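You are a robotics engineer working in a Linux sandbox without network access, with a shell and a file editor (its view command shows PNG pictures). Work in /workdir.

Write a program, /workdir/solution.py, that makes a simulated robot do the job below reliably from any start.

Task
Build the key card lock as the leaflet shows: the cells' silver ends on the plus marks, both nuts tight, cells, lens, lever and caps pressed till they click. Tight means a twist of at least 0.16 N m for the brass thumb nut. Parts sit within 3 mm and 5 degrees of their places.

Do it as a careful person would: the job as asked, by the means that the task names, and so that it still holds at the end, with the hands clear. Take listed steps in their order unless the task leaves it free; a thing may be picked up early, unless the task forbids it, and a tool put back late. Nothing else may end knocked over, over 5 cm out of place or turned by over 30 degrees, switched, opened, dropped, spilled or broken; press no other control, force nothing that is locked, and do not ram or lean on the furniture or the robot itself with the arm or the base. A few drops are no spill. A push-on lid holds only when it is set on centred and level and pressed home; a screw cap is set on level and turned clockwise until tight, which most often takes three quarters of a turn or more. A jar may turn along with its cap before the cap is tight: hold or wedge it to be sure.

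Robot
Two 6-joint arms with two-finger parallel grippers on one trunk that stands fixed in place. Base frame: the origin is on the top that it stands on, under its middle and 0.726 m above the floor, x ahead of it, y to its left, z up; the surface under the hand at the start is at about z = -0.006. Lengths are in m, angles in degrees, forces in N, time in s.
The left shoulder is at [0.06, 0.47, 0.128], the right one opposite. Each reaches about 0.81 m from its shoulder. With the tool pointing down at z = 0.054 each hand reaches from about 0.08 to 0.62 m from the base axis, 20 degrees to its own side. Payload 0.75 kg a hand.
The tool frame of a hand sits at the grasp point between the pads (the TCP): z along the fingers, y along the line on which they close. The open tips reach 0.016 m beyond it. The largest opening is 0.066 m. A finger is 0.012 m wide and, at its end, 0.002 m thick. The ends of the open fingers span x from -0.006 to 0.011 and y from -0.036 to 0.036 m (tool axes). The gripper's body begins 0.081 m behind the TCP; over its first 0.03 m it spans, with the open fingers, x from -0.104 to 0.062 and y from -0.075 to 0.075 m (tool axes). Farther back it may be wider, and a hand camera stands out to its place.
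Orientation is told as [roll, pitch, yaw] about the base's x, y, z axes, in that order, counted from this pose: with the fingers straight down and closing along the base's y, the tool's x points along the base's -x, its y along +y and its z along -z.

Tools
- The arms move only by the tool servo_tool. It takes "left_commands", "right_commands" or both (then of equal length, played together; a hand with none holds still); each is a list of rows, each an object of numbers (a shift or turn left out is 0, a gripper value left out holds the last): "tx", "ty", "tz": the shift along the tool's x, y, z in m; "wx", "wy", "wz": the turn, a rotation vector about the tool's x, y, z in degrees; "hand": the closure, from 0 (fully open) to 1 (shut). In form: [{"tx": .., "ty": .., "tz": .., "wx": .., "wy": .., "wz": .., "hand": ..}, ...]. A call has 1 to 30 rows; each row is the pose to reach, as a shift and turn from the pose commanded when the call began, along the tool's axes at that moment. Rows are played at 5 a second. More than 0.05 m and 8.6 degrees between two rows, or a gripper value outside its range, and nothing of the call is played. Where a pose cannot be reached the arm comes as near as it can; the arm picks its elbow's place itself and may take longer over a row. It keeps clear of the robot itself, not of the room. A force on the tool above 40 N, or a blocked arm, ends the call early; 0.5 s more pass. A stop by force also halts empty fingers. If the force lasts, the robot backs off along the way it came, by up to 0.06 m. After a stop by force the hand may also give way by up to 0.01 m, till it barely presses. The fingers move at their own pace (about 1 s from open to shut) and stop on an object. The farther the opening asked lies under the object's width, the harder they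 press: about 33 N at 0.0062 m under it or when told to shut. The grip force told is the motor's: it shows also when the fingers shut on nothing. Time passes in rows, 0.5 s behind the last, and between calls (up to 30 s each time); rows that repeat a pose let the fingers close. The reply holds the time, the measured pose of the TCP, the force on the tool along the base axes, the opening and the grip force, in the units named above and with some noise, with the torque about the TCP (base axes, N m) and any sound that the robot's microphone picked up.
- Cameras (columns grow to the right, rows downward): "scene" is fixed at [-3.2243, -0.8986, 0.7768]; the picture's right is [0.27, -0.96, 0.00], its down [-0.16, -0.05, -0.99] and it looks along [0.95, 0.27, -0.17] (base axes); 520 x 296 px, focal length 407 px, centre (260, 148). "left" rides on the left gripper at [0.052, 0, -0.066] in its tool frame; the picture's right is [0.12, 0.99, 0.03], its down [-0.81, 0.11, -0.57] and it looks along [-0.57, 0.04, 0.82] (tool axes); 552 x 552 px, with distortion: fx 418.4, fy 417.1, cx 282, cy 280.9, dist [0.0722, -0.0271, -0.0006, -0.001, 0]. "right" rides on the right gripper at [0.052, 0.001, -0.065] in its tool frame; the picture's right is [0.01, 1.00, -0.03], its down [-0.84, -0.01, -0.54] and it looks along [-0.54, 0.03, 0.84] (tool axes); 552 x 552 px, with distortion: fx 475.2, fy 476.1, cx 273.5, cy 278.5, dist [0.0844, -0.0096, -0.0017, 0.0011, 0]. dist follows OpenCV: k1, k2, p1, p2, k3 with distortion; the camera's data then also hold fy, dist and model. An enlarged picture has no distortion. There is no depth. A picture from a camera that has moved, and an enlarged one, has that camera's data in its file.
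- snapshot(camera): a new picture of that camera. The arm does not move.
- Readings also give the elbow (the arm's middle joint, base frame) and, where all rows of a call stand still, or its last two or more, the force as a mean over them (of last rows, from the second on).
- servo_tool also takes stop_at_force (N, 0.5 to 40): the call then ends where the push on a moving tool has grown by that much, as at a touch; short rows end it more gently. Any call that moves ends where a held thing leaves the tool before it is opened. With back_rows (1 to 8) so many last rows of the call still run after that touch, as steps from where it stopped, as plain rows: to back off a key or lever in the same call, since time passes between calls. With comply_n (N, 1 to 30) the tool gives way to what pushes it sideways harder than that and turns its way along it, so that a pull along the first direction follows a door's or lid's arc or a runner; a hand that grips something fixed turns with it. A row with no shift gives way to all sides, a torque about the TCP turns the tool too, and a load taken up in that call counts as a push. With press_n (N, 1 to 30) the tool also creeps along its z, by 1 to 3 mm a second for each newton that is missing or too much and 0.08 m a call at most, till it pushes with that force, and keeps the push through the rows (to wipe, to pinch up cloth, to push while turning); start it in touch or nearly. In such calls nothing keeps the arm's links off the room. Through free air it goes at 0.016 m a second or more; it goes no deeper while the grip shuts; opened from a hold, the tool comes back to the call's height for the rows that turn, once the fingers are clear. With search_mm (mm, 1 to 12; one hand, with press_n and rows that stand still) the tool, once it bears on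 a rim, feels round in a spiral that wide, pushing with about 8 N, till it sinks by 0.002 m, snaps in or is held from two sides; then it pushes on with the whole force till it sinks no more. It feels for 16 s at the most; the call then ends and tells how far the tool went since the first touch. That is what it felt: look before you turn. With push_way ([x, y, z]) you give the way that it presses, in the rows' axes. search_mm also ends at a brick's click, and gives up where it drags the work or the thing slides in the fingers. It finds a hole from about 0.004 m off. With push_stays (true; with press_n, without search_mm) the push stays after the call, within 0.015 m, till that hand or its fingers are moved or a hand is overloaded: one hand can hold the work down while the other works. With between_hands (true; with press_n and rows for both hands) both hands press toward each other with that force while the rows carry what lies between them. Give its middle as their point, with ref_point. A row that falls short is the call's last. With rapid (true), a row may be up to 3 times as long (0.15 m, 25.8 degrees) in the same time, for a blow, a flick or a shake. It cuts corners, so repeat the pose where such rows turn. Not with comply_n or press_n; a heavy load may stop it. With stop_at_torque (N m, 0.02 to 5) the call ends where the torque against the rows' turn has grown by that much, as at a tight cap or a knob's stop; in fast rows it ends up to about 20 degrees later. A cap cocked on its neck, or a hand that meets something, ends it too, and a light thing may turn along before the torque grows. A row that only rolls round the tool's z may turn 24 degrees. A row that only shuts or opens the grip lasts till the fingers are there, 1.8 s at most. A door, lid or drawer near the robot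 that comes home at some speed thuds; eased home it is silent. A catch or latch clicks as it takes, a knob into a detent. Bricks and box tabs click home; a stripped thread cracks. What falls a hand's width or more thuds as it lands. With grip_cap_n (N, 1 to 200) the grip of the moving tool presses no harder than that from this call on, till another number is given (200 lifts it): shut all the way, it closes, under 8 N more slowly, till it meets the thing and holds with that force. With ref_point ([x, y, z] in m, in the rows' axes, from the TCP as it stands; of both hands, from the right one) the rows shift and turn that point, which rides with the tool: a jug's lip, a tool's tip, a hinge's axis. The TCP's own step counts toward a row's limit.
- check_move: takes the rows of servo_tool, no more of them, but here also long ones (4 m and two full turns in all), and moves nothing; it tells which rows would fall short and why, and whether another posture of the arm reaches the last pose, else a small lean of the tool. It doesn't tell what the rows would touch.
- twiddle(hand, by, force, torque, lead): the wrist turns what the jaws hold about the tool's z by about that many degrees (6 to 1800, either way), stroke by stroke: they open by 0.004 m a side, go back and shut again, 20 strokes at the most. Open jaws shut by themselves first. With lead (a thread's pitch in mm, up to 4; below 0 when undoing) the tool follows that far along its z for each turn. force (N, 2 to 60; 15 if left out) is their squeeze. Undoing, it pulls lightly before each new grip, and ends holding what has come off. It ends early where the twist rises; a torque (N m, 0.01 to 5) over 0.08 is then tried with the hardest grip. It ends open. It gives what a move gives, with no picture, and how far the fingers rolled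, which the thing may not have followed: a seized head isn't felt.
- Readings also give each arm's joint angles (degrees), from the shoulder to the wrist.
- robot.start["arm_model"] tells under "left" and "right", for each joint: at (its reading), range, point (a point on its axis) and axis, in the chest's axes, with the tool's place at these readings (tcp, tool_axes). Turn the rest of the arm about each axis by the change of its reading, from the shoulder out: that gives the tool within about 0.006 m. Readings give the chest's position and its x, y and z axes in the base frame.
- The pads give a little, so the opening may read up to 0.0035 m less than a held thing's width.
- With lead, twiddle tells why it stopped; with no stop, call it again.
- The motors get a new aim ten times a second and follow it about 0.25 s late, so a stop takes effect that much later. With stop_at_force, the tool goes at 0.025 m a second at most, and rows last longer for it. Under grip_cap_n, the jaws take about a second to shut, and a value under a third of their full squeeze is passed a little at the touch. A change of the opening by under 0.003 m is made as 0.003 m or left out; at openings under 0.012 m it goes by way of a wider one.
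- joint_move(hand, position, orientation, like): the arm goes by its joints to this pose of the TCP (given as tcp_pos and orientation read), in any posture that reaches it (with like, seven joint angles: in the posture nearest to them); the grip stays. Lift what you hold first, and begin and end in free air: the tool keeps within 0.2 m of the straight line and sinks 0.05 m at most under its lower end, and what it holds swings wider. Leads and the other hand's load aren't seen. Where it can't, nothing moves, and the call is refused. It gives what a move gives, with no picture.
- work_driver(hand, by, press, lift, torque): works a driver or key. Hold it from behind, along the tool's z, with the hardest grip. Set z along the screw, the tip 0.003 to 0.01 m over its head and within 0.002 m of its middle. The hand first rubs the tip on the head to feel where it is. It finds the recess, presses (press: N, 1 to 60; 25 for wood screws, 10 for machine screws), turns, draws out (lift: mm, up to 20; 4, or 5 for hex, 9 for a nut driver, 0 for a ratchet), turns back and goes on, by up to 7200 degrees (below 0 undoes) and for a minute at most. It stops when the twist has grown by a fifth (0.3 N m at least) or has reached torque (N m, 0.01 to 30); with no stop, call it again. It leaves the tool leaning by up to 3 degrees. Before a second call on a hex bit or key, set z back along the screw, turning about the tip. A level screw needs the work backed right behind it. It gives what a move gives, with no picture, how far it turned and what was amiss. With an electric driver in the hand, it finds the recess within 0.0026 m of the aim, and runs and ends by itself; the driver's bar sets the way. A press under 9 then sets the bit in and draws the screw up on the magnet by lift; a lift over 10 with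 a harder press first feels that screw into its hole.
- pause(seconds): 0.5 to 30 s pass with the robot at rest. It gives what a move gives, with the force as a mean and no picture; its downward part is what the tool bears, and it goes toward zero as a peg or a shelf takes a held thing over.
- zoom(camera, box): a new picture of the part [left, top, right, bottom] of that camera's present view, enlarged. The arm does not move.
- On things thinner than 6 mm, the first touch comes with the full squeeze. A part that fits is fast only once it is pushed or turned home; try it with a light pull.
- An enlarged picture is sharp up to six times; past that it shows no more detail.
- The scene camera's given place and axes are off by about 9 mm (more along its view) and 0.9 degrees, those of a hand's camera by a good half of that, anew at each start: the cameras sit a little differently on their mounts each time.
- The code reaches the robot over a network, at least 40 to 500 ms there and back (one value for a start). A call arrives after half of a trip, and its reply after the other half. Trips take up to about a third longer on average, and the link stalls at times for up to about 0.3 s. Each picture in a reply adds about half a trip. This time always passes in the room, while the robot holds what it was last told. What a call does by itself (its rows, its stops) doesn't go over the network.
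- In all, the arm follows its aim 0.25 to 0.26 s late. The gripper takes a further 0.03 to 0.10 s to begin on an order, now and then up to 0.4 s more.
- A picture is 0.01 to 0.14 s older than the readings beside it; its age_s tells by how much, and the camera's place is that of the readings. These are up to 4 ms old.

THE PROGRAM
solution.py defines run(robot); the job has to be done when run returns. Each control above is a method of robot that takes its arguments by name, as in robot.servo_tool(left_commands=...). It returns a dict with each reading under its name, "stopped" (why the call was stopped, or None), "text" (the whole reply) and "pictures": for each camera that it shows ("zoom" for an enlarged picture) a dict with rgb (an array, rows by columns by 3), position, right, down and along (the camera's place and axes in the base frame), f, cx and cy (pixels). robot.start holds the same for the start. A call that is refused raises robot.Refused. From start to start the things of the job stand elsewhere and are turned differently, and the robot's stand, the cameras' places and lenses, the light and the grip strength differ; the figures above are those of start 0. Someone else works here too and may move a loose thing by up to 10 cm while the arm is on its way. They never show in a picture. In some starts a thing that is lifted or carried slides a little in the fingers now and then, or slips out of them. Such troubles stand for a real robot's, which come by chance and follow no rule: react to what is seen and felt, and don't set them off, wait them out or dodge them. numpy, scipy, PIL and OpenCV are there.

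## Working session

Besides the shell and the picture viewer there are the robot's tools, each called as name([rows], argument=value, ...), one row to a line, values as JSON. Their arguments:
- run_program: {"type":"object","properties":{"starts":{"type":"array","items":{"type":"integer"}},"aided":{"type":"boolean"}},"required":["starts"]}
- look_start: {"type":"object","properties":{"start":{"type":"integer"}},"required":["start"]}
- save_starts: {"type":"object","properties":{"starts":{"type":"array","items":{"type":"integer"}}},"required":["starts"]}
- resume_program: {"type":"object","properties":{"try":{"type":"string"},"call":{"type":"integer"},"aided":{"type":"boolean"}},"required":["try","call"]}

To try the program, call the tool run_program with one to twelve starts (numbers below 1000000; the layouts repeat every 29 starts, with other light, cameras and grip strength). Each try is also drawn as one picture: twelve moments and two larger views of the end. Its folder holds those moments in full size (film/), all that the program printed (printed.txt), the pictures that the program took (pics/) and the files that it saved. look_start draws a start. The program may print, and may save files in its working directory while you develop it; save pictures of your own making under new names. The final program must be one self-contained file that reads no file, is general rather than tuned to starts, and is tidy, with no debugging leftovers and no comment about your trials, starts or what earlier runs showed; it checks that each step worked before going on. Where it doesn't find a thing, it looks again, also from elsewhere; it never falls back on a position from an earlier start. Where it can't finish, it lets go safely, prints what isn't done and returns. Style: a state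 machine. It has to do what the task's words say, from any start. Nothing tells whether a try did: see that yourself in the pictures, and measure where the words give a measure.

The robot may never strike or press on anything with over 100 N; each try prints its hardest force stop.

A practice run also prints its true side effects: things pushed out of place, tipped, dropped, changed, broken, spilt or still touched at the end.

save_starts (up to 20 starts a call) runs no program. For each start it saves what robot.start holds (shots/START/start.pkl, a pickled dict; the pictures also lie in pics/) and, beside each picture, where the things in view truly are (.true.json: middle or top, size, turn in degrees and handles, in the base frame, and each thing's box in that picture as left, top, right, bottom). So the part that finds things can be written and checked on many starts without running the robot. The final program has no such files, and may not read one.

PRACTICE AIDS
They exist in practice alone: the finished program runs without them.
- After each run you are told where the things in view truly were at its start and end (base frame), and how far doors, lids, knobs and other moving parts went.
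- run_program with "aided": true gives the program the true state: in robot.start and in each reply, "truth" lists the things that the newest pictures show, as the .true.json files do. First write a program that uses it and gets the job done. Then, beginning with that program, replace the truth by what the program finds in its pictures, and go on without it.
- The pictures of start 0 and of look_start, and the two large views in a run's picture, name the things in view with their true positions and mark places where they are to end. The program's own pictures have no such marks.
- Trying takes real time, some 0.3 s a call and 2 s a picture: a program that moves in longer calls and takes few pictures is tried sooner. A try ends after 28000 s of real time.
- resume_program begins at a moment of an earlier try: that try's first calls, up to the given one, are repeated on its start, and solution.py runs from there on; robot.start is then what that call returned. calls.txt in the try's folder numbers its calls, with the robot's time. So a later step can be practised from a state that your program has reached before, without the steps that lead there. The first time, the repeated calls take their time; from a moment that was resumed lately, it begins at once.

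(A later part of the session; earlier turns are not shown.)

run_program(starts=[5], aided=true)

```text
start 5: the program ran to its end; ended at 12 s after 15 calls; force stops 0; side effects: none; picture: runs/004_start5/film.png
truly, at the start (base frame, m): circuit board middle [0.48, 0.347, 0.001], turned -108.0 degrees; reader coil middle [0.127, -0.036, -0.001], turned 14.0 degrees; lock motor middle [0.479, -0.337, 0.003], turned -46.0 degrees; lever hub middle [0.255, -0.448, 0.002], turned -36.0 degrees; spring ring middle [0.27, 0.388, -0.001], turned -115.0 degrees; key cylinder middle [0.221, -0.346, 0.005], turned 23.0 degrees; lock cover middle [0.434, 0.011, 0.01], turned -82.0 degrees; orange lock cell middle [0.025, 0.138, 0.0], turned 145.0 degrees; orange lock cell middle [0.116, -0.237, 0.0], turned -19.0 degrees; orange lock cell middle [0.339, 0.264, 0.0], turned -80.0 degrees; orange lock cell middle [0.076, 0.062, 0.0], turned 179.0 degrees; brass thumb nut middle [0.255, 0.315, 0.0], turned 159.0 degrees; brass thumb nut middle [0.089, -0.297, 0.0], turned 83.0 degrees; reader lens middle [0.075, -0.142, 0.0], turned 123.0 degrees; keyhole cap middle [0.183, 0.38, -0.001], turned -81.0 degrees; door lever middle [0.406, -0.327, 0.005], turned 43.0 degrees
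truly, at the end (base frame, m): circuit board middle [0.48, 0.347, 0.001], turned -108.0 degrees; reader coil middle [0.127, -0.036, -0.001], turned 14.0 degrees; lock motor middle [0.479, -0.337, 0.003], turned -46.0 degrees; lever hub middle [0.255, -0.448, 0.002], turned -36.0 degrees; spring ring middle [0.27, 0.388, -0.001], turned -115.0 degrees; key cylinder middle [0.221, -0.346, 0.005], turned 23.0 degrees; lock cover middle [0.434, 0.011, 0.01], turned -82.0 degrees; orange lock cell middle [0.025, 0.138, 0.0], turned 145.0 degrees; orange lock cell middle [0.116, -0.237, 0.0], turned -19.0 degrees; orange lock cell middle [0.076, 0.062, 0.0], turned 179.0 degrees; brass thumb nut middle [0.255, 0.315, 0.0], turned 159.0 degrees; brass thumb nut middle [0.089, -0.297, 0.0], turned 83.0 degrees; reader lens middle [0.075, -0.142, 0.0], turned 123.0 degrees; keyhole cap middle [0.183, 0.38, -0.001], turned -81.0 degrees; door lever middle [0.406, -0.327, 0.005], turned 43.0 degrees; lever cap middle [0.471, -0.195, -0.001], turned 50.0 degrees
4, 23.3, 0.0, 88.1, 16.2, 82.7, 52.5]
left_elbow: [0.156, 0.3262, 0.3801]
right_tcp_pos: [0.3958, -0.4702, 0.2046]
right_orientation: [-0.1, 0.5, 0.3]
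right_ft_force: [-0.5, -0.4, -0.3]
right_ft_torque: [0.03, 0.02, 0.0]
right_finger_gap: 0.0659
right_gripper_force: 0.0
right_joint angles: [0.0, -4.0, 0.0, 99.1, -0.1, 85.3, -0.3]
right_elbow: [0.099, -0.4701, 0.431]
chest position: [0.0, -0.0001, 0.1281]
chest axes: [[1.0, 0.0, 0.0], [0.0, 1.0, 0.0], [0.0, 0.0, 1.0]]
head pan, tilt: [-2.2, 62.9]
clock: 10.3
left_tcp_pos: [0.2611, -0.048, 0.0929]
left_orientation: [0.8, 20.1, 0.5]
left_ft_force: [-1.4, 2.3, 0.0]
left_ft_torque: [-0.06, 0.0, 0.01]
left_finger_gap: 0.0659
left_gripper_force: 0.2
left_joint angles: [62.6, 62.5, 0.0, 14.6, 18.9, 111.9, 68.6]
left_elbow: [0.1949, 0.2089, 0.2141]
right_tcp_pos: [0.3958, -0.4702, 0.2046]
right_orientation: [-0.1, 0.5, 0.3]
right_ft_force: [-0.6, -0.6, -0.4]
right_ft_torque: [0.01, 0.04, -0.01]
right_finger_gap: 0.0659
right_gripper_force: 0.0
right_joint angles: [0.0, -4.0, 0.0, 99.1, -0.1, 85.3, -0.3]
right_elbow: [0.099, -0.4701, 0.431]
chest position: [0.0, -0.0001, 0.1281]
chest axes: [[1.0, 0.0, 0.0], [0.0, 1.0, 0.0], [0.0, 0.0, 1.0]]
head pan, tilt: [-2.2, 62.9]
clock: 11.8
left_tcp_pos: [0.2527, -0.0444, 0.0523]
left_orientation: [3.5, 21.4, 1.5]
left_ft_force: [3.8, -6.2, -0.1]
left_ft_torque: [0.04, 0.06, -0.01]
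left_finger_gap: 0.0659
left_gripper_force: 0.0
left_joint angles: [63.1, 59.1, 0.0, 29.6, 18.2, 103.4, 66.3]
left_elbow: [0.1901, 0.2129, 0.2311]
right_tcp_pos: [0.3958, -0.4702, 0.2046]
right_orientation: [-0.1, 0.5, 0.3]
right_ft_force: [-0.6, 0.9, 0.6]
right_ft_torque: [0.05, 0.02, 0.02]
right_finger_gap: 0.0659
right_gripper_force: 0.1
right_joint angles: [0.0, -4.0, 0.0, 99.1, -0.1, 85.3, -0.3]
right_elbow: [0.099, -0.4701, 0.431]
left joints allow a turn about the tool's z of: [240.0, -110.0]
chest position: [0.0, -0.0001, 0.1281]
chest axes: [[1.0, 0.0, 0.0], [0.0, 1.0, 0.0], [0.0, 0.0, 1.0]]
head pan, tilt: [-2.2, 62.9] dict_keys(['stopped', 'text', 'clock', 'left_tcp_pos', 'left_orientation', 'left_ft_force', 'left_ft_torque', 'left_finger_gap', 'left_gripper_force', 'left_joint angles', 'left_elbow', 'right_tcp_pos', 'right_orientation', 'right_ft_force', 'right_ft_torque', 'right_finger_gap', 'right_gripper_force', 'right_joint angles', 'right_elbow', "left joints allow a turn about the tool's z of", 'chest position', 'chest axes', 'head pan, tilt', 'truth', 'pictures']) dict_keys([])
```

```bash
cd /workdir && ls -R runs/004_start5 | head -80; cat runs/004_start5/calls.txt; grep -v '^right_\|^chest\|^head\|elbow' runs/004_start5/printed.txt | cut -c1-700 | head -70
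```

```text
runs/004_start5:
calls.txt
film
film.png
pics
printed.txt
solution.py

runs/004_start5/film:
00_0s.png
01_0s.png
02_5s.png
03_5s.png
04_5s.png
05_5s.png
06_11s.png
07_11s.png
08_11s.png
09_11s.png
10_12s.png
11_12s.png

runs/004_start5/pics:
000_left.json
000_left.png
000_right.json
000_right.png
000_scene.json
000_scene.png
001_zoom.json
001_zoom.png
002_zoom.json
002_zoom.png
004_left.json
004_left.png
006_left.json
006_left.png
007_zoom.json
007_zoom.png
008_zoom.json
008_zoom.png
009_zoom.json
009_zoom.png
011_zoom.json
011_zoom.png
013_left.json
013_left.png
015_left.json
015_left.png
1 0.1 s zoom
2 0.5 s zoom
3 2.2 s joint_move
4 2.5 s snapshot
5 4.0 s joint_move
6 4.2 s snapshot
7 4.5 s zoom
8 4.9 s zoom
9 5.3 s zoom
10 5.7 s zoom
11 7.5 s joint_move
12 7.8 s snapshot
13 10.3 s joint_move
14 10.5 s snapshot
15 11.8 s servo_tool
/workdir/runs/004_start5 ['Refused', 'start']
[{"name": "circuit board", "centre": [0.48, 0.347, 0.001], "size": [0.049, 0.043, 0.015], "yaw": -108.0, "tilt": 0, "foot_top_z": [-0.007, 0.008]}, {"name": "reader coil", "centre": [0.127, -0.036, -0.001], "size": [0.031, 0.031, 0.011], "yaw": 14.0, "tilt": 0, "foot_top_z": [-0.007, 0.004]}, {"name": "lock motor", "centre": [0.479, -0.337, 0.003], "size": [0.02, 0.041, 0.019], "yaw": -46.0, "tilt": 0, "foot_top_z": [-0.007, 0.012]}, {"name": "lever hub", "centre": [0.255, -0.448, 0.002], "size": [0.036, 0.024, 0.018], "yaw": -36.0, "tilt": 0, "foot_top_z": [-0.007, 0.011]}, {"name": "spring ring", "centre": [0.27, 0.388, -0.001], "size": [0.039, 0.039, 0.011], "yaw": -115.0, "tilt": 0, "foo
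{'position': (3,), 'right': (3,), 'down': (3,), 'along': (3,), 'f': 634.9, 'cx': 326.6, 'cy': 438.1, 'age_s': 0.115, 'rgb': (296, 520, 3)}
2.96 times; it has an f, cx and cy of its own
clock: 2.2
left_tcp_pos: [0.299, 0.1047, 0.1946]
left_orientation: [0.9, 0.8, -0.1]
left_ft_force: [-2.2, 3.7, -0.9]
left_ft_torque: [0.1, 0.02, -0.02]
left_finger_gap: 0.0659
left_gripper_force: 0.2
left_joint angles: [56.7, 16.1, 0.0, 74.9, 0.2, 90.1, 56.6]
taken dict_keys(['stopped', 'text', 'taken', 'truth', 'pictures'])
[{"name": "circuit board", "centre": [0.48, 0.347, 0.001], "size": [0.049, 0.043, 0.015], "yaw": -108.0, "tilt": 0, "foot_top_z": [-0.007, 0.008]}, {"name": "reader coil", "centre": [0.127, -0.036, -0.001], "size": [0.031, 0.031, 0.011], "yaw": 14.0, "tilt": 0, "foot_top_z": [-0.007, 0.004]}, {"name": "lock motor", "centre": [0.479, -0.337, 0.003], "size": [0.02, 0.041, 0.019], "yaw": -46.0, "tilt": 0, "foot_top_z": [-0.007, 0.012]}, {"name": "lever hub", "centre": [0.255, -0.448, 0.002], "size": [0.036, 0.024, 0.018], "yaw": -36.0, "tilt": 0, "foot_top_z": [-0.007, 0.011]}, {"name": "spring ring", "centre": [0.27, 0.388, -0.001], "size": [0.039, 0.039, 0.011], "yaw": -115.0, "tilt": 0, "foo
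clock: 4.0
left_tcp_pos: [0.3583, 0.0426, 0.2314]
left_orientation: [1.3, -23.8, -0.6]
left_ft_force: [-2.1, 4.2, -1.6]
left_ft_torque: [0.01, 0.1, 0.01]
left_finger_gap: 0.0659
left_gripper_force: 0.1
left_joint angles: [63.2, 26.2, 0.0, 55.5, -21.6, 88.1, 61.6]
{'position': (3,), 'right': (3,), 'down': (3,), 'along': (3,), 'f': 768.4, 'cx': 36.7, 'cy': 39.5, 'age_s': 0.098, 'rgb': (552, 552, 3)}
clock: 7.5
left_tcp_pos: [0.2396, 0.1006, 0.0844]
left_orientation: [2.4, 20.9, 0.7]
left_ft_force: [2.7, -4.3, -0.8]
left_ft_torque: [0.1, 0.06, -0.01]
left_finger_gap: 0.0659
left_gripper_force: 0.1
left_joint angles: [56.4, 23.3, 0.0, 88.1, 16.2, 82.7, 52.5]
clock: 10.3
left_tcp_pos: [0.2611, -0.048, 0.0929]
left_orientation: [0.8, 20.1, 0.5]
left_ft_force: [-1.4, 2.3, 0.0]
left_ft_torque: [-0.06, 0.0, 0.01]
left_finger_gap: 0.0659
left_gripper_force: 0.2
left_joint angles: [62.6, 62.5, 0.0, 14.6, 18.9, 111.9, 68.6]
clock: 11.8
left_tcp_pos: [0.2527, -0.0444, 0.0523]
left_orientation: [3.5, 21.4, 1.5]
left_ft_force: [3.8, -6.2, -0.1]
left_ft_torque: [0.04, 0.06, -0.01]
left_finger_gap: 0.0659
left_gripper_force: 0.0
left_joint angles: [63.1, 59.1, 0.0, 29.6, 18.2, 103.4, 66.3]
left joints allow a turn about the tool's z of: [240.0, -110.0]
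```

View /workdir/runs/004_start5/film.png

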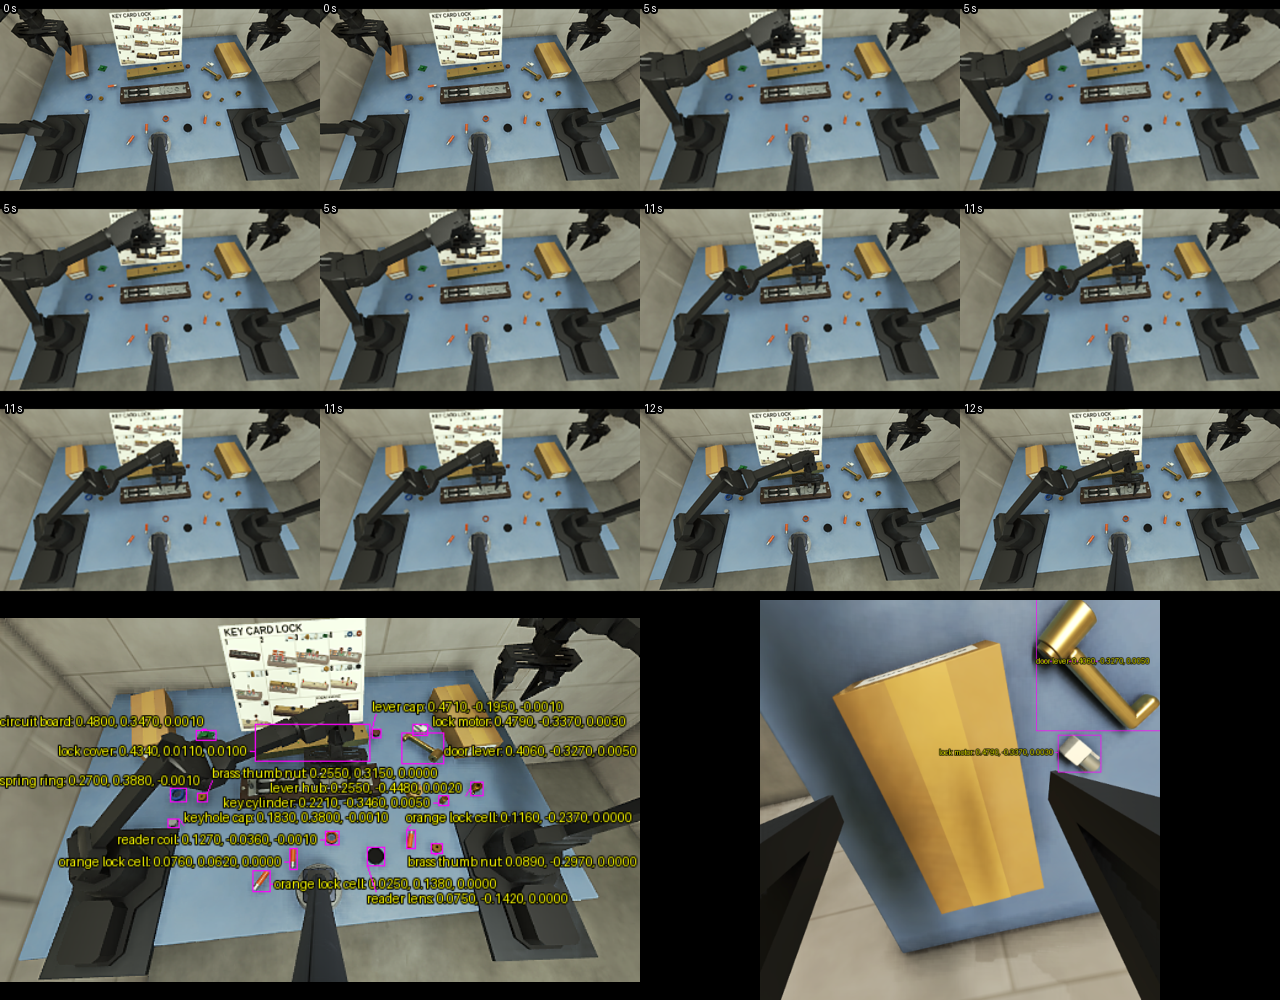

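```bash
cd /workdir && cat > dev/tile.py <<'E'
import sys,cv2,numpy as np
# usage: tile.py out cols size rot files...
out,cols,size,rot=sys.argv[1],int(sys.argv[2]),int(sys.argv[3]),int(sys.argv[4])
ims=[]
for f in sys.argv[5:]:
    im=cv2.imread(f)
    if rot and im.shape[0]==im.shape[1]: im=im[::-1,::-1]
    s=size/max(im.shape[:2]); im=cv2.resize(im,None,fx=s,fy=s,interpolation=cv2.INTER_AREA if s<1 else cv2.INTER_CUBIC)
    c=np.zeros((size,size,3),np.uint8); c[:im.shape[0],:im.shape[1]]=im[:size,:size]
    cv2.putText(c,f.split('/')[-1][:-4],(3,14),0,0.45,(0,255,255),1)
    ims.append(c)
while len(ims)%cols: ims.append(np.zeros_like(ims[0]))
cv2.imwrite(out,np.vstack([np.hstack(ims[i:i+cols]) for i in range(0,len(ims),cols)]))
E
P=runs/004_start5/pics; python3 dev/tile.py view/a.png 3 552 1 $P/001_zoom.png $P/002_zoom.png $P/004_left.png $P/006_left.png $P/013_left.png $P/015_left.png
```

```text
(no output)
```

View /workdir/view/a.png

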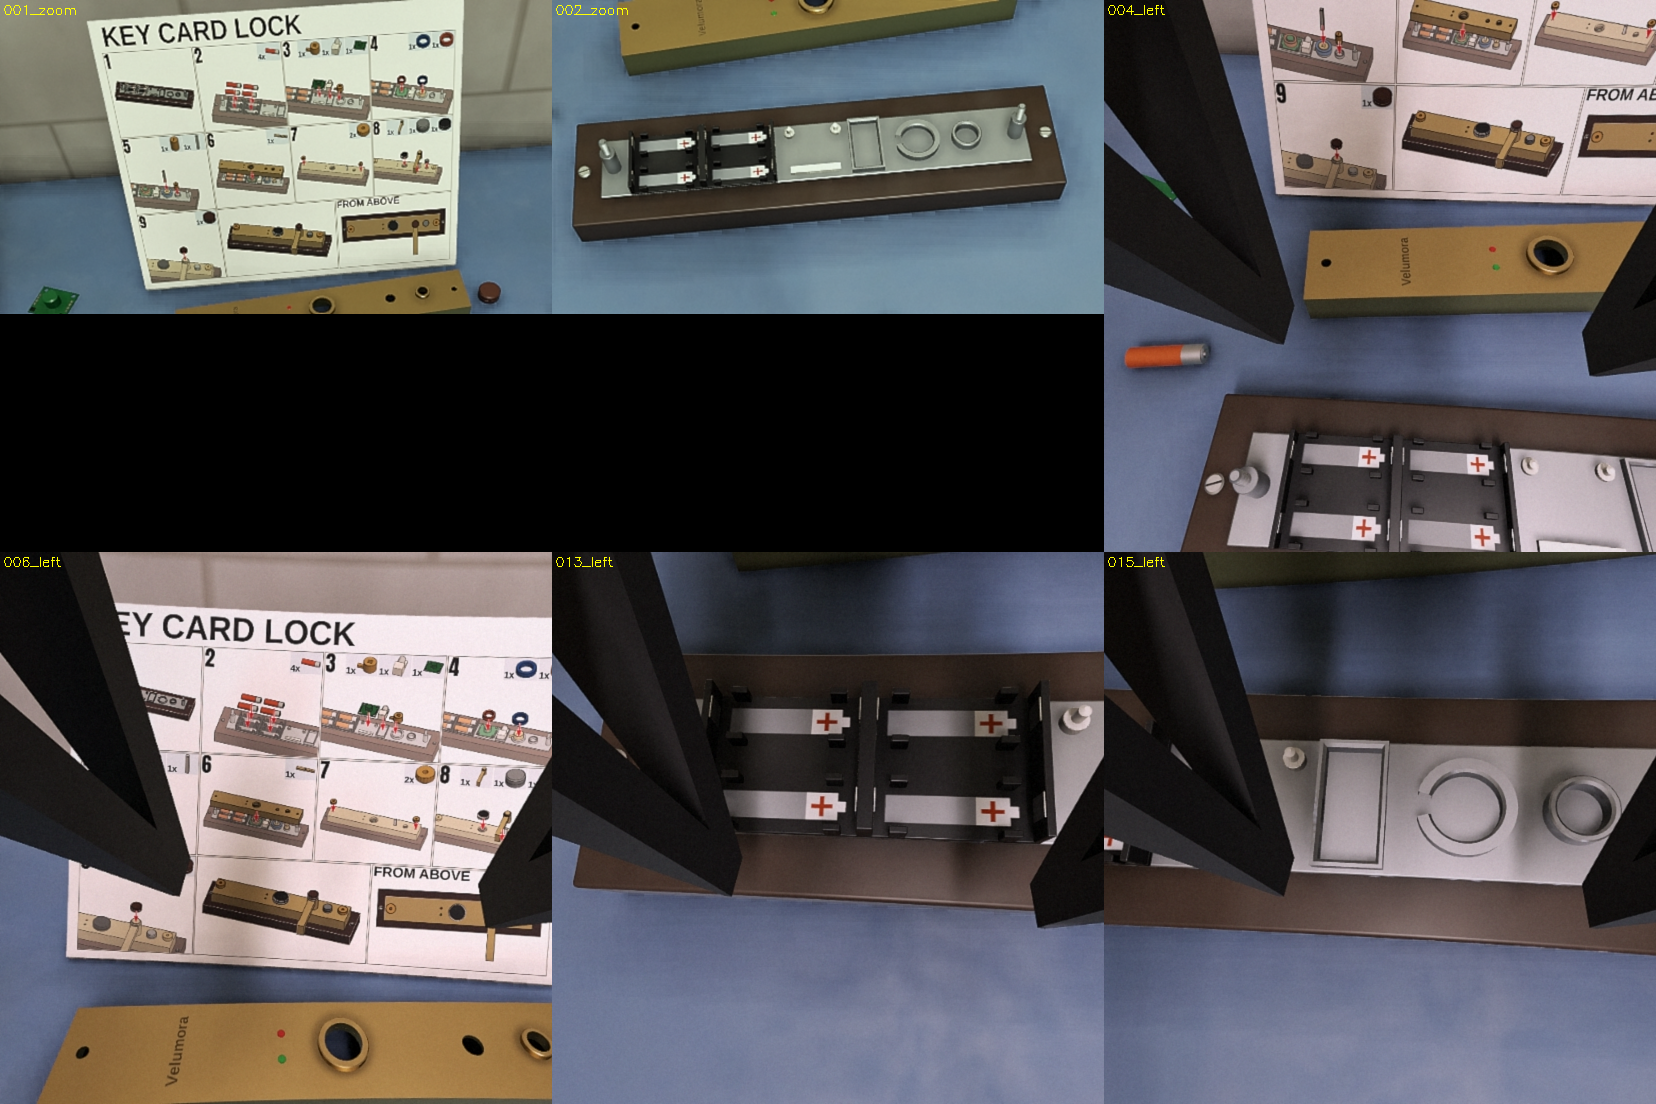

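```bash
cd /workdir && cat > solution.py <<'E'
import numpy as np, cv2, os, json, sys, time
def proj(p,X):
    d=np.array(X)-p['position']; x,y,z=d@p['right'],d@p['down'],d@p['along']
    x,y=x/z,y/z
    if 'dist' in p:
        k=p['dist']; r2=x*x+y*y; s=1+k[0]*r2+k[1]*r2*r2; x,y=x*s,y*s
    return p['cx']+p['f']*x,p['cy']+p['f']*y
def run(robot):
    t=time.time()
    def save(n,r): cv2.imwrite(n+'.png',list(r['pictures'].values())[0]['rgb'][...,::-1])
    r=robot.joint_move(hand='left',position=[0.36,0.09,0.24],orientation=[0,-25,0])
    r=robot.snapshot(camera='left'); save('L0',r)
    r=robot.joint_move(hand='left',position=[0.36,0.04,0.24],orientation=[0,-25,0])
    # boxes given in the picture turned by 180
    for n,b in dict(p2=(200,95,325,215),p3=(322,100,442,220),p4=(432,100,552,220),p6=(195,200,320,320),p7=(315,205,435,325),pf=(190,290,375,475)).items():
        r=robot.zoom(camera='left',box=[552-b[2],552-b[3],552-b[0],552-b[1]]); save(n,r)
    print(time.time()-t)
    r=robot.joint_move(hand='left',position=[0.36,-0.05,0.22],orientation=[0,-25,0])
    r=robot.snapshot(camera='left'); save('L1',r)
    for n,b in dict(p8=(300,190,440,330),pa=(240,290,440,490)).items():
        r=robot.zoom(camera='left',box=[552-b[2],552-b[3],552-b[0],552-b[1]]); save(n,r)
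    r=robot.joint_move(hand='left',position=[0.36,0.20,0.22],orientation=[0,-25,0])
    r=robot.snapshot(camera='left'); save('L2',r)
    for n,b in dict(p5=(280,170,430,320),p9=(280,280,430,430)).items():
        r=robot.zoom(camera='left',box=[552-b[2],552-b[3],552-b[0],552-b[1]]); save(n,r)
    print(time.time()-t)
E
```

```text
(no output)
```

run_program(starts=[5])

```text
start 5: the program crashed; ended at 6 s after 10 calls; force stops 0; side effects: none; picture: runs/005_start5/film.png
truly, at the start (base frame, m): circuit board middle [0.48, 0.347, 0.001], turned -108.0 degrees; reader coil middle [0.127, -0.036, -0.001], turned 14.0 degrees; lock motor middle [0.479, -0.337, 0.003], turned -46.0 degrees; lever hub middle [0.255, -0.448, 0.002], turned -36.0 degrees; spring ring middle [0.27, 0.388, -0.001], turned -115.0 degrees; key cylinder middle [0.221, -0.346, 0.005], turned 23.0 degrees; lock cover middle [0.434, 0.011, 0.01], turned -82.0 degrees; orange lock cell middle [0.025, 0.138, 0.0], turned 145.0 degrees; orange lock cell middle [0.116, -0.237, 0.0], turned -19.0 degrees; orange lock cell middle [0.339, 0.264, 0.0], turned -80.0 degrees; orange lock cell middle [0.076, 0.062, 0.0], turned 179.0 degrees; brass thumb nut middle [0.255, 0.315, 0.0], turned 159.0 degrees; brass thumb nut middle [0.089, -0.297, 0.0], turned 83.0 degrees; reader lens middle [0.075, -0.142, 0.0], turned 123.0 degrees; keyhole cap middle [0.183, 0.38, -0.001], turned -81.0 degrees; door lever middle [0.406, -0.327, 0.005], turned 43.0 degrees
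truly, at the end (base frame, m): circuit board middle [0.48, 0.347, 0.001], turned -108.0 degrees; reader coil middle [0.127, -0.036, -0.001], turned 14.0 degrees; lock motor middle [0.479, -0.337, 0.003], turned -46.0 degrees; lever hub middle [0.255, -0.448, 0.002], turned -36.0 degrees; spring ring middle [0.27, 0.388, -0.001], turned -115.0 degrees; key cylinder middle [0.221, -0.346, 0.005], turned 23.0 degrees; lock cover middle [0.434, 0.011, 0.01], turned -82.0 degrees; orange lock cell middle [0.025, 0.138, 0.0], turned 145.0 degrees; orange lock cell middle [0.116, -0.237, 0.0], turned -19.0 degrees; orange lock cell middle [0.339, 0.264, 0.0], turned -80.0 degrees; orange lock cell middle [0.076, 0.062, 0.0], turned 179.0 degrees; brass thumb nut middle [0.255, 0.315, 0.0], turned 159.0 degrees; brass thumb nut middle [0.089, -0.297, 0.0], turned 83.0 degrees; reader lens middle [0.075, -0.142, 0.0], turned 123.0 degrees; keyhole cap middle [0.183, 0.38, -0.001], turned -81.0 degrees; door lever middle [0.406, -0.327, 0.005], turned 43.0 degrees
7.20382833480835
Traceback (most recent call last):
  File "solution.py", line 18, in run
    r=robot.joint_move(hand='left',position=[0.36,-0.05,0.22],orientation=[0,-25,0])
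Refused: it found no way there; nothing moved
```

```bash
cd /workdir && P=$(ls -d runs/*_start5 | tail -1); cat $P/printed.txt; python3 dev/tile.py view/a.png 3 552 1 $P/p2.png $P/p3.png $P/p4.png $P/p5.png $P/p6.png $P/p7.png;  python3 dev/tile.py view/b.png 2 700 1 $P/p8.png $P/p9.png $P/pf.png $P/pa.png
```

```text
7.20382833480835
Traceback (most recent call last):
  File "solution.py", line 18, in run
    r=robot.joint_move(hand='left',position=[0.36,-0.05,0.22],orientation=[0,-25,0])
Refused: it found no way there; nothing moved[ WARN:0@0.028] global loadsave.cpp:275 findDecoder imread_('runs/005_start5/p5.png'): can't open/read file: check file path/integrity
Traceback (most recent call last):
  File "/workdir/dev/tile.py", line 7, in <module>
    if rot and im.shape[0]==im.shape[1]: im=im[::-1,::-1]
               ^^^^^^^^
AttributeError: 'NoneType' object has no attribute 'shape'
[ WARN:0@0.007] global loadsave.cpp:275 findDecoder imread_('runs/005_start5/p8.png'): can't open/read file: check file path/integrity
Traceback (most recent call last):
  File "/workdir/dev/tile.py", line 7, in <module>
    if rot and im.shape[0]==im.shape[1]: im=im[::-1,::-1]
               ^^^^^^^^
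AttributeError: 'NoneType' object has no attribute 'shape'
```

View /workdir/view/a.png

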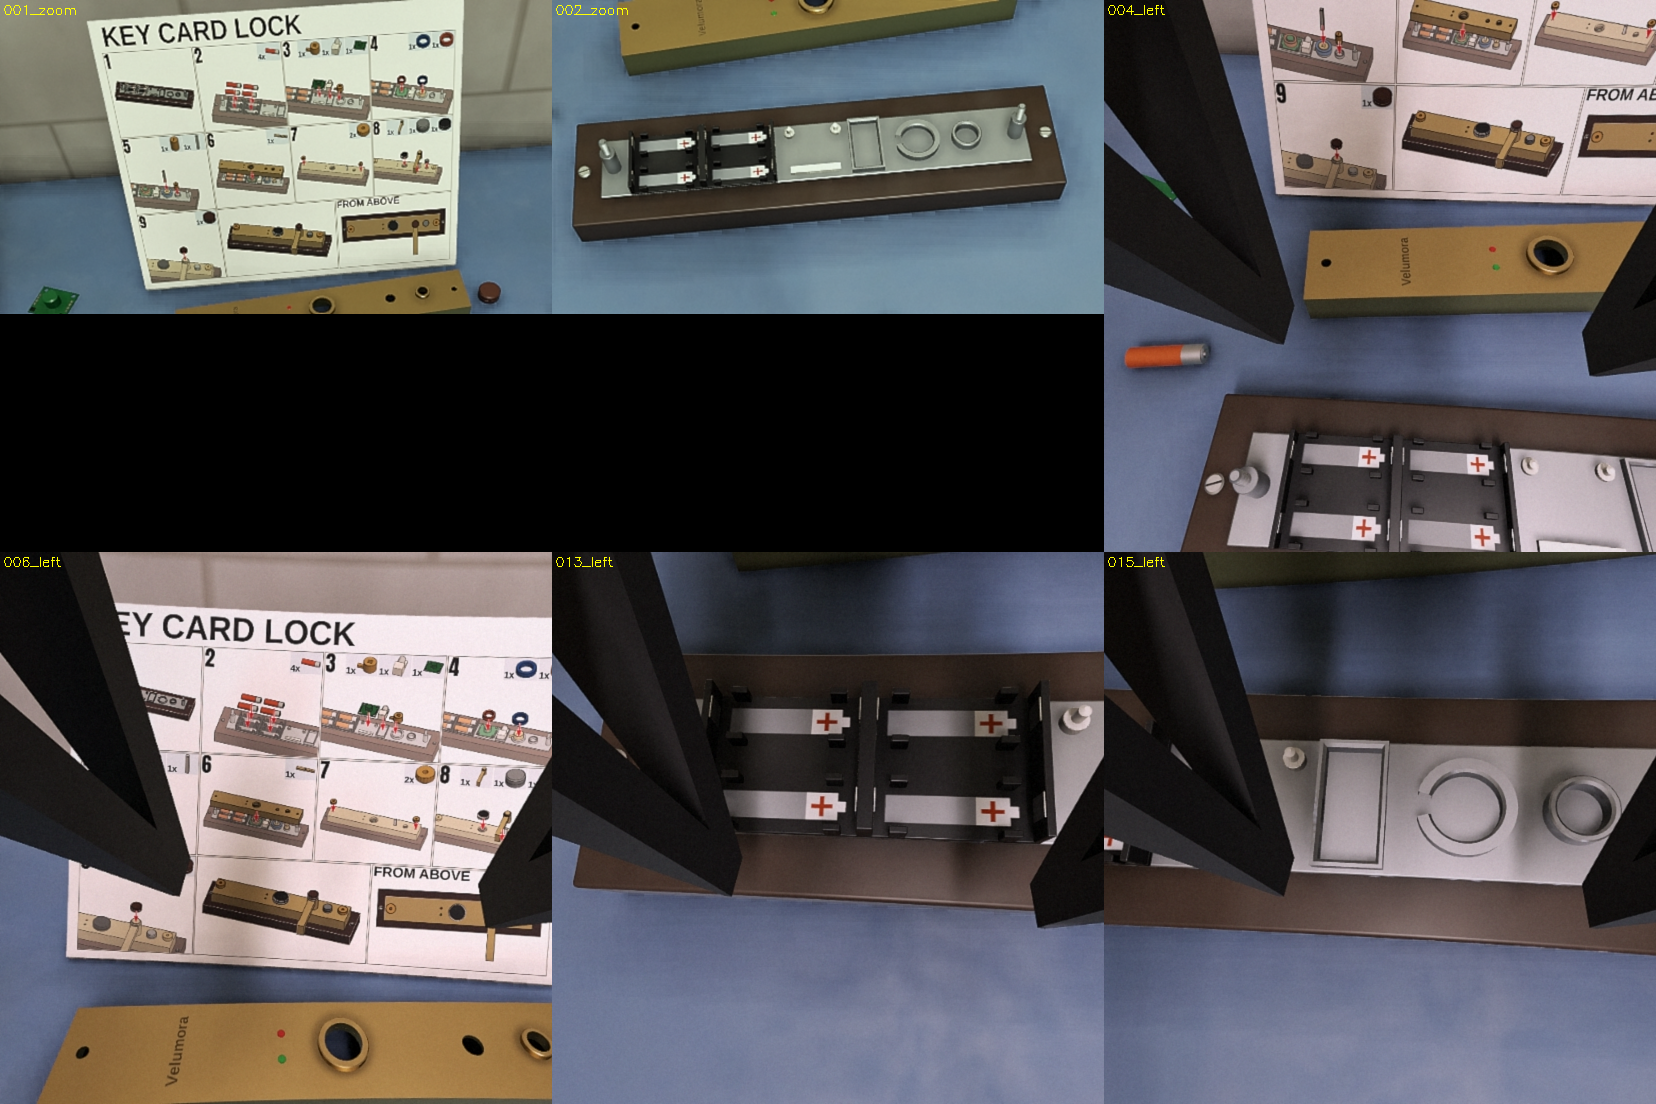

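View /workdir/view/b.png

```text
The path /workdir/view/b.png does not exist. Please provide a valid path.
```

```bash
cd /workdir && P=runs/005_start5; python3 dev/tile.py view/c.png 3 552 1 $P/p2.png $P/p3.png $P/p4.png $P/p6.png $P/p7.png $P/pf.png
```

```text
(no output)
```

View /workdir/view/c.png

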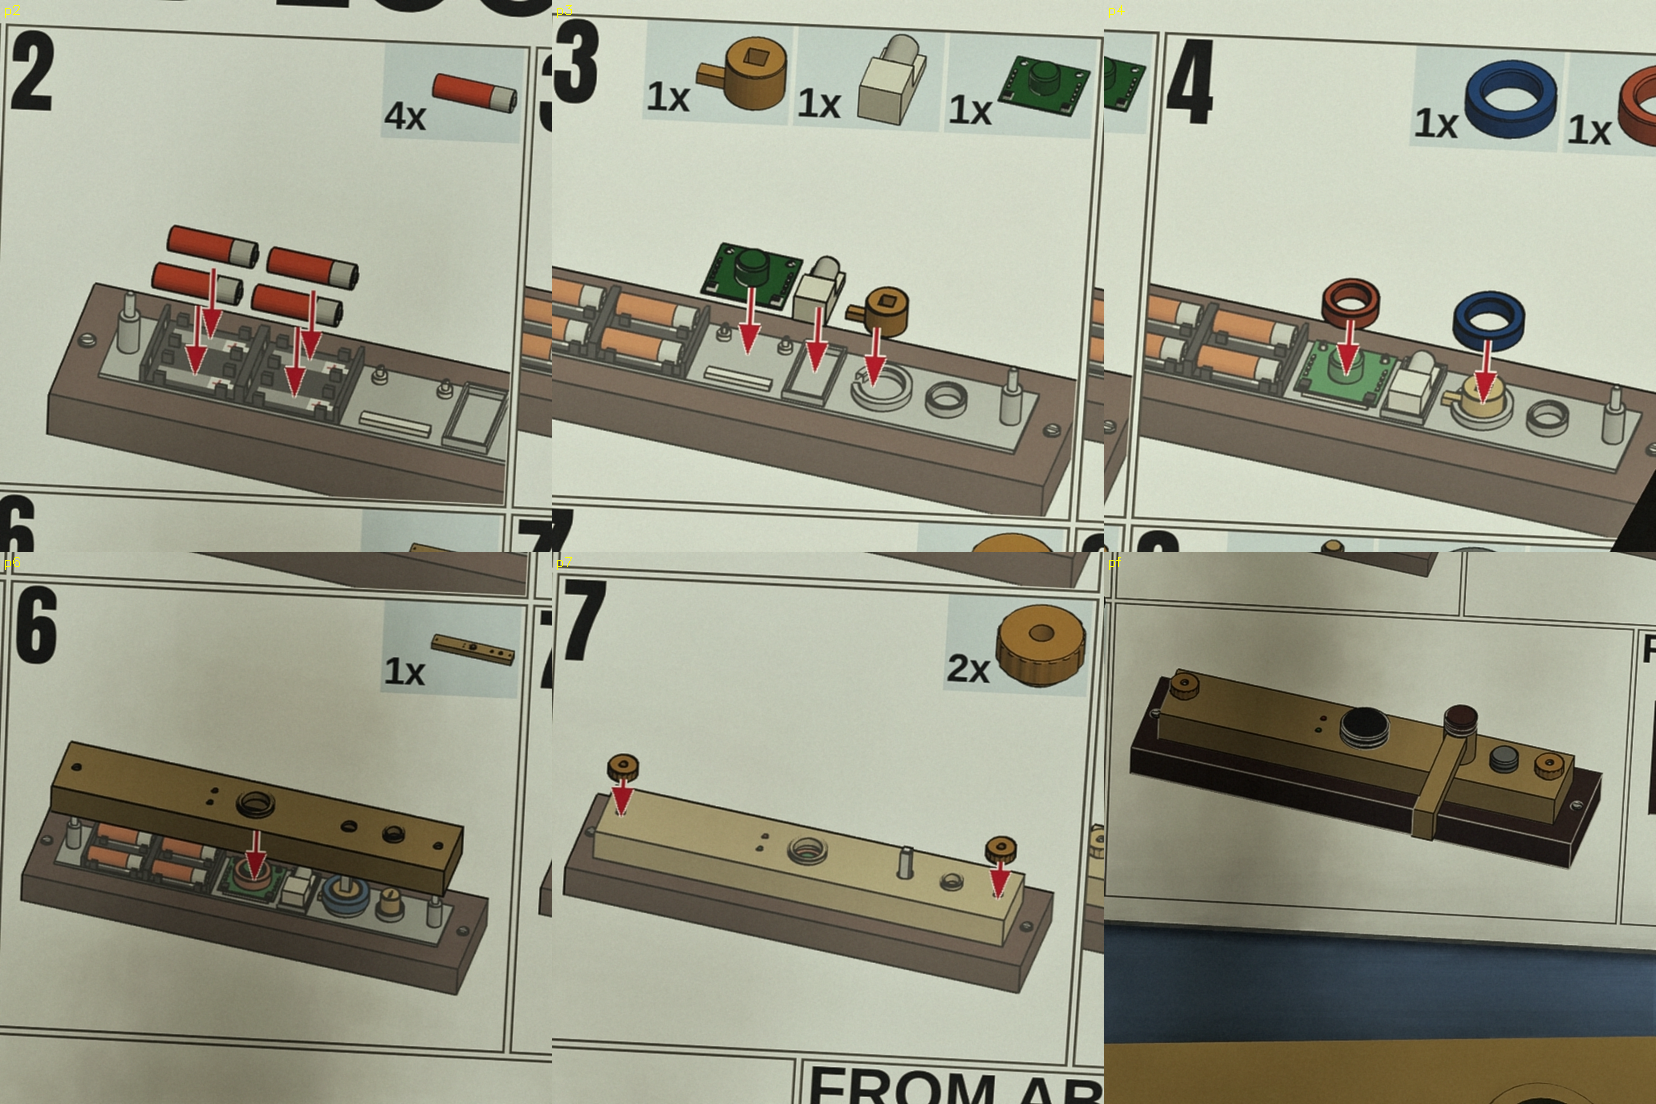

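```bash
cd /workdir && cat > dev/kin.py <<'E'
import numpy as np
from scipy.spatial.transform import Rotation as Rot
def rx(a): c,s=np.cos(a),np.sin(a); return np.array([[1,0,0],[0,c,-s],[0,s,c]])
def ry(a): c,s=np.cos(a),np.sin(a); return np.array([[c,0,s],[0,1,0],[-s,0,c]])
def rz(a): c,s=np.cos(a),np.sin(a); return np.array([[c,-s,0],[s,c,0],[0,0,1]])
def pose(R=np.eye(3),p=(0,0,0)):
    T=np.eye(4); T[:3,:3]=R; T[:3,3]=p; return T
inv=np.linalg.inv
DOWN=np.diag([-1.,1,-1])
TOOL=np.array([[0,0,1.],[0,1,0],[-1,0,0]])
SH={'left':np.array([.06,.47,.128]),'right':np.array([.06,-.47,.128])}
SG={'left':-1,'right':1}
UP=np.array([.05955,0,.3]); FORE=.3; HAND=.19974
def from_read(r,h):
    return pose(Rot.from_euler('xyz',r[h+'_orientation'],degrees=True).as_matrix()@DOWN,r[h+'_tcp_pos'])
def rpy(T): return Rot.from_matrix(T[:3,:3]@DOWN).as_euler('xyz',degrees=True)
def mk(p,o): return pose(Rot.from_euler('xyz',o,degrees=True).as_matrix()@DOWN,p)
def q_read(r,h):
    a=np.radians(r[h+'_joint angles']); s=SG[h]
    return np.array([s*a[0],a[1],a[3],s*a[4],a[5],s*a[6]])
def fk(h,q):
    R=rz(q[0])@ry(q[1]); p=SH[h]+R@UP
    R=R@ry(q[2]-np.pi/2); p=p+R[:,0]*FORE
    R=R@rx(q[3])@ry(q[4])@rx(q[5]); p=p+R[:,0]*HAND
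    return pose(R@TOOL,p)
def ik(h,T):
    w=T[:3,3]-T[:3,2]*HAND-SH[h]
    q0=np.arctan2(w[1],w[0]); r=np.hypot(w[0],w[1]); d=np.linalg.norm(w); L=np.linalg.norm(UP)
    if d>L+FORE: return None
    a0=np.arctan2(UP[0],UP[2])
    A=np.arccos((L*L+d*d-FORE**2)/(2*L*d)); B=np.arccos((L*L+FORE**2-d*d)/(2*L*FORE))
    q1=np.arctan2(r,w[2])-A-a0; q2=np.pi-B+a0
    M=(rz(q0)@ry(q1+q2-np.pi/2)).T@T[:3,:3]@TOOL.T
    q4=np.arccos(np.clip(M[0,0],-1,1)); q3=np.arctan2(M[1,0],-M[2,0]); q5=np.arctan2(M[0,1],M[0,2])
    return np.array([q0,q1,q2,q3,q4,q5])
def row(T0,T,hand=None):
    D=inv(T0)@T; w=Rot.from_matrix(D[:3,:3]).as_rotvec(degrees=True)
    r=dict(zip(('tx','ty','tz','wx','wy','wz'),map(float,[*D[:3,3],*w])))
    if hand is not None: r['hand']=float(hand)
    return r
if __name__=='__main__':
    import pickle
    np.set_printoptions(precision=2,suppress=True)
    for i in range(4):
        s=pickle.load(open(f'/workdir/shots/{i}/start.pkl','rb'))
        for h in SH:
            T=from_read(s,h); F=fk(h,q_read(s,h)); print((F-T)[:3,3]*1e3,rpy(F)-rpy(T),np.degrees(ik(h,T)-q_read(s,h)))
E
python3 dev/kin.py; cat > solution.py <<'E'
import sys,time,pickle; sys.path.insert(0,'/workdir/dev')
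from kin import *
np.set_printoptions(precision=2,suppress=True,linewidth=200)
def run(robot):
    h='left'; t0=time.time()
    st={'T':mk([0.28,0.15,0.12],[0,0,0])}
    def show(n,r):
        M=from_read(r,h); T=st['T']
        print(f"{n:14s} t{r['clock']:.1f}",'q',np.degrees(ik(h,M)-q0),'e',np.degrees(ik(h,M)-ik(h,T)),'dp',(M-T)[:3,3]*1e3,'F',r[h+'_ft_force'])
    q0=ik(h,st['T'])
    def go(n,qs):
        Ts=[fk(h,q) for q in qs]
        r=robot.servo_tool(**{h+'_commands':[row(st['T'],T) for T in Ts]}); st['T']=Ts[-1]; show(n,r)
    show('jm',robot.joint_move(hand=h,position=[0.28,0.15,0.12],orientation=[0,0,0]))
    show('pause',robot.pause(seconds=1))
    show('pause',robot.pause(seconds=5))
    go('zero',[q0]); go('zero',[q0])
    for j in range(6):
        e=np.radians(np.eye(6)[j])
        for a in (2,3,3.1,3.2,2.7,2.2,1.7,1.2,0.7,0):
            go(f'j{j} {a}',[q0+a*e])
    print(time.time()-t0)
    print(robot.check_move(left_commands=[{'ty':-0.5}])['text'])
E
```

```text
[0.01 0.29 0.25] [-0.08 -0.11 -0.03] [-0.03  0.12 -0.09 -0.    0.11 -0.07]
[ 0.19  0.27 -0.46] [-0.06  0.06 -0.  ] [ 0.01 -0.21  0.29 -0.01 -0.16 -0.  ]
[0.12 0.37 0.17] [-0.01  0.02 -0.09] [-0.08 -0.    0.04  0.01 -0.05 -0.17]
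[-0.66  0.04 -0.04] [-0.03  0.06  0.1 ] [-0.05  0.6  -1.21 -0.04  0.55  0.03]
[-0.56 -0.2   0.23] [-0.01  0.05  0.  ] [ 0.06  0.04  0.01  0.04 -0.09  0.07]
[-0.57  0.19 -0.03] [0.01 0.05 0.1 ] [-0.05  0.02 -0.05 -0.05  0.01  0.03]
[-0.49  0.12  0.11] [-0.    0.1  -0.08] [-0.02  0.02 -0.01  0.   -0.12 -0.1 ]
[0.33 0.36 0.09] [ 0.02 -0.03  0.1 ] [-0.04 -0.06  0.08 -0.01  0.02  0.06]
```

run_program(starts=[0])

```text
start 0: the program ran to its end; ended at 59 s after 66 calls; force stops 0; side effects: none; picture: runs/006_start0/film.png
truly, at the start (base frame, m): lock motor middle [0.414, 0.246, 0.002], turned 148.0 degrees; spring ring middle [0.463, 0.242, -0.001], turned -95.0 degrees; lock cover middle [0.403, 0.037, 0.01], turned -109.0 degrees; orange lock cell middle [0.485, 0.451, 0.0], turned -90.0 degrees; orange lock cell middle [0.289, 0.31, 0.0], turned 93.0 degrees; door lever middle [0.388, -0.19, 0.004], turned 177.0 degrees; card lock leaflet middle [0.6, 0.074, 0.122], turned -100.0 degrees
truly, at the end (base frame, m): lock motor middle [0.414, 0.246, 0.002], turned 148.0 degrees; spring ring middle [0.463, 0.242, -0.001], turned -95.0 degrees; lock cover middle [0.403, 0.037, 0.01], turned -109.0 degrees; orange lock cell middle [0.485, 0.451, 0.0], turned -90.0 degrees; orange lock cell middle [0.289, 0.31, 0.0], turned 93.0 degrees; door lever middle [0.388, -0.19, 0.004], turned 177.0 degrees; card lock leaflet middle [0.6, 0.074, 0.122], turned -100.0 degrees
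 0.1   1.85  0.51 -0.02 -0.32  0.22] dp [ -0.68   2.01 -14.61] F [1.1, -2.0, -1.9]
j4 2.7         t46.5 q [0.06 1.84 0.52 0.07 2.82 0.24] e [0.06 1.84 0.52 0.07 0.12 0.24] dp [ -1.57   3.35 -14.52] F [0.9, -2.2, -0.5]
j4 2.2         t47.3 q [0.08 1.89 0.44 0.03 2.28 0.25] e [0.08 1.89 0.44 0.03 0.08 0.25] dp [ -1.26   2.88 -14.55] F [0.0, -1.1, -1.1]
j4 1.7         t48.1 q [0.06 1.84 0.5  0.05 2.12 0.22] e [0.06 1.84 0.5  0.05 0.42 0.22] dp [ -2.14   4.12 -14.49] F [0.5, 0.3, -1.1]
j4 1.2         t48.9 q [0.01 1.84 0.53 0.1  1.46 0.14] e [0.01 1.84 0.53 0.1  0.26 0.14] dp [ -2.03   3.65 -14.74] F [1.2, -0.6, -1.2]
j4 0.7         t49.7 q [0.04 1.81 0.53 0.08 0.76 0.15] e [0.04 1.81 0.53 0.08 0.06 0.15] dp [ -1.52   3.19 -14.71] F [0.7, -1.7, -0.4]
j4 0           t50.5 q [0.06 1.81 0.56 0.05 0.15 0.17] e [0.06 1.81 0.56 0.05 0.15 0.17] dp [ -1.8   3.6 -14.9] F [0.6, -2.0, -1.0]
j5 2           t51.3 q [ 0.05  1.84  0.52 -0.12  0.2   1.71] e [ 0.05  1.84  0.52 -0.12  0.2  -0.29] dp [ -2.3   3.2 -14.9] F [0.5, -1.4, -0.9]
j5 3           t52.1 q [ 0.08  1.89  0.46 -0.06  0.07  2.52] e [ 0.08  1.89  0.46 -0.06  0.07 -0.48] dp [ -1.5   2.8 -15. ] F [0.7, -1.5, -0.8]
j5 3.1         t52.9 q [ 0.1   1.84  0.51 -0.04  0.07  2.93] e [ 0.1   1.84  0.51 -0.04  0.07 -0.17] dp [ -1.5   3.1 -14.9] F [0.4, 0.9, -2.6]
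j5 3.2         t53.7 q [ 0.12  1.87  0.46 -0.02  0.08  3.36] e [ 0.12  1.87  0.46 -0.02  0.08  0.16] dp [ -1.2   3.1 -14.9] F [0.5, -0.3, -0.2]
j5 2.7         t54.5 q [0.09 1.84 0.53 0.18 0.01 2.65] e [ 0.09  1.84  0.53  0.18  0.01 -0.05] dp [ -0.9   3.4 -15. ] F [0.5, -1.8, -1.6]
j5 2.2         t55.3 q [ 0.14  1.78  0.59 -0.12 -0.03  2.61] e [ 0.14  1.78  0.59 -0.12 -0.03  0.41] dp [ -1.5   3.2 -14.9] F [1.2, -2.2, -0.8]
j5 1.7         t56.1 q [ 0.17  1.8   0.57  0.01 -0.01  2.09] e [ 0.17  1.8   0.57  0.01 -0.01  0.39] dp [ -1.    3.5 -14.9] F [0.6, -0.5, -1.2]
j5 1.2         t56.9 q [ 0.13  1.8   0.57 -0.15 -0.03  1.81] e [ 0.13  1.8   0.57 -0.15 -0.03  0.61] dp [ -1.6   3.  -14.9] F [1.5, -1.6, -1.1]
j5 0.7         t57.7 q [ 0.18  1.8   0.56 -0.05 -0.01  0.81] e [ 0.18  1.8   0.56 -0.05 -0.01  0.11] dp [ -1.1   3.4 -14.9] F [-0.1, 0.2, -2.5]
j5 0           t58.5 q [ 0.16  1.79  0.57 -0.09  0.14  0.51] e [ 0.16  1.79  0.57 -0.09  0.14  0.51] dp [ -1.6   3.7 -14.8] F [-0.9, 1.4, -1.4]
45.45765924453735
left hand would fall short: row 1 (row 1: the arm would meet the other arm; short by 0.324 m and 0.0 degrees; no clear posture reaches the last pose from here)
```

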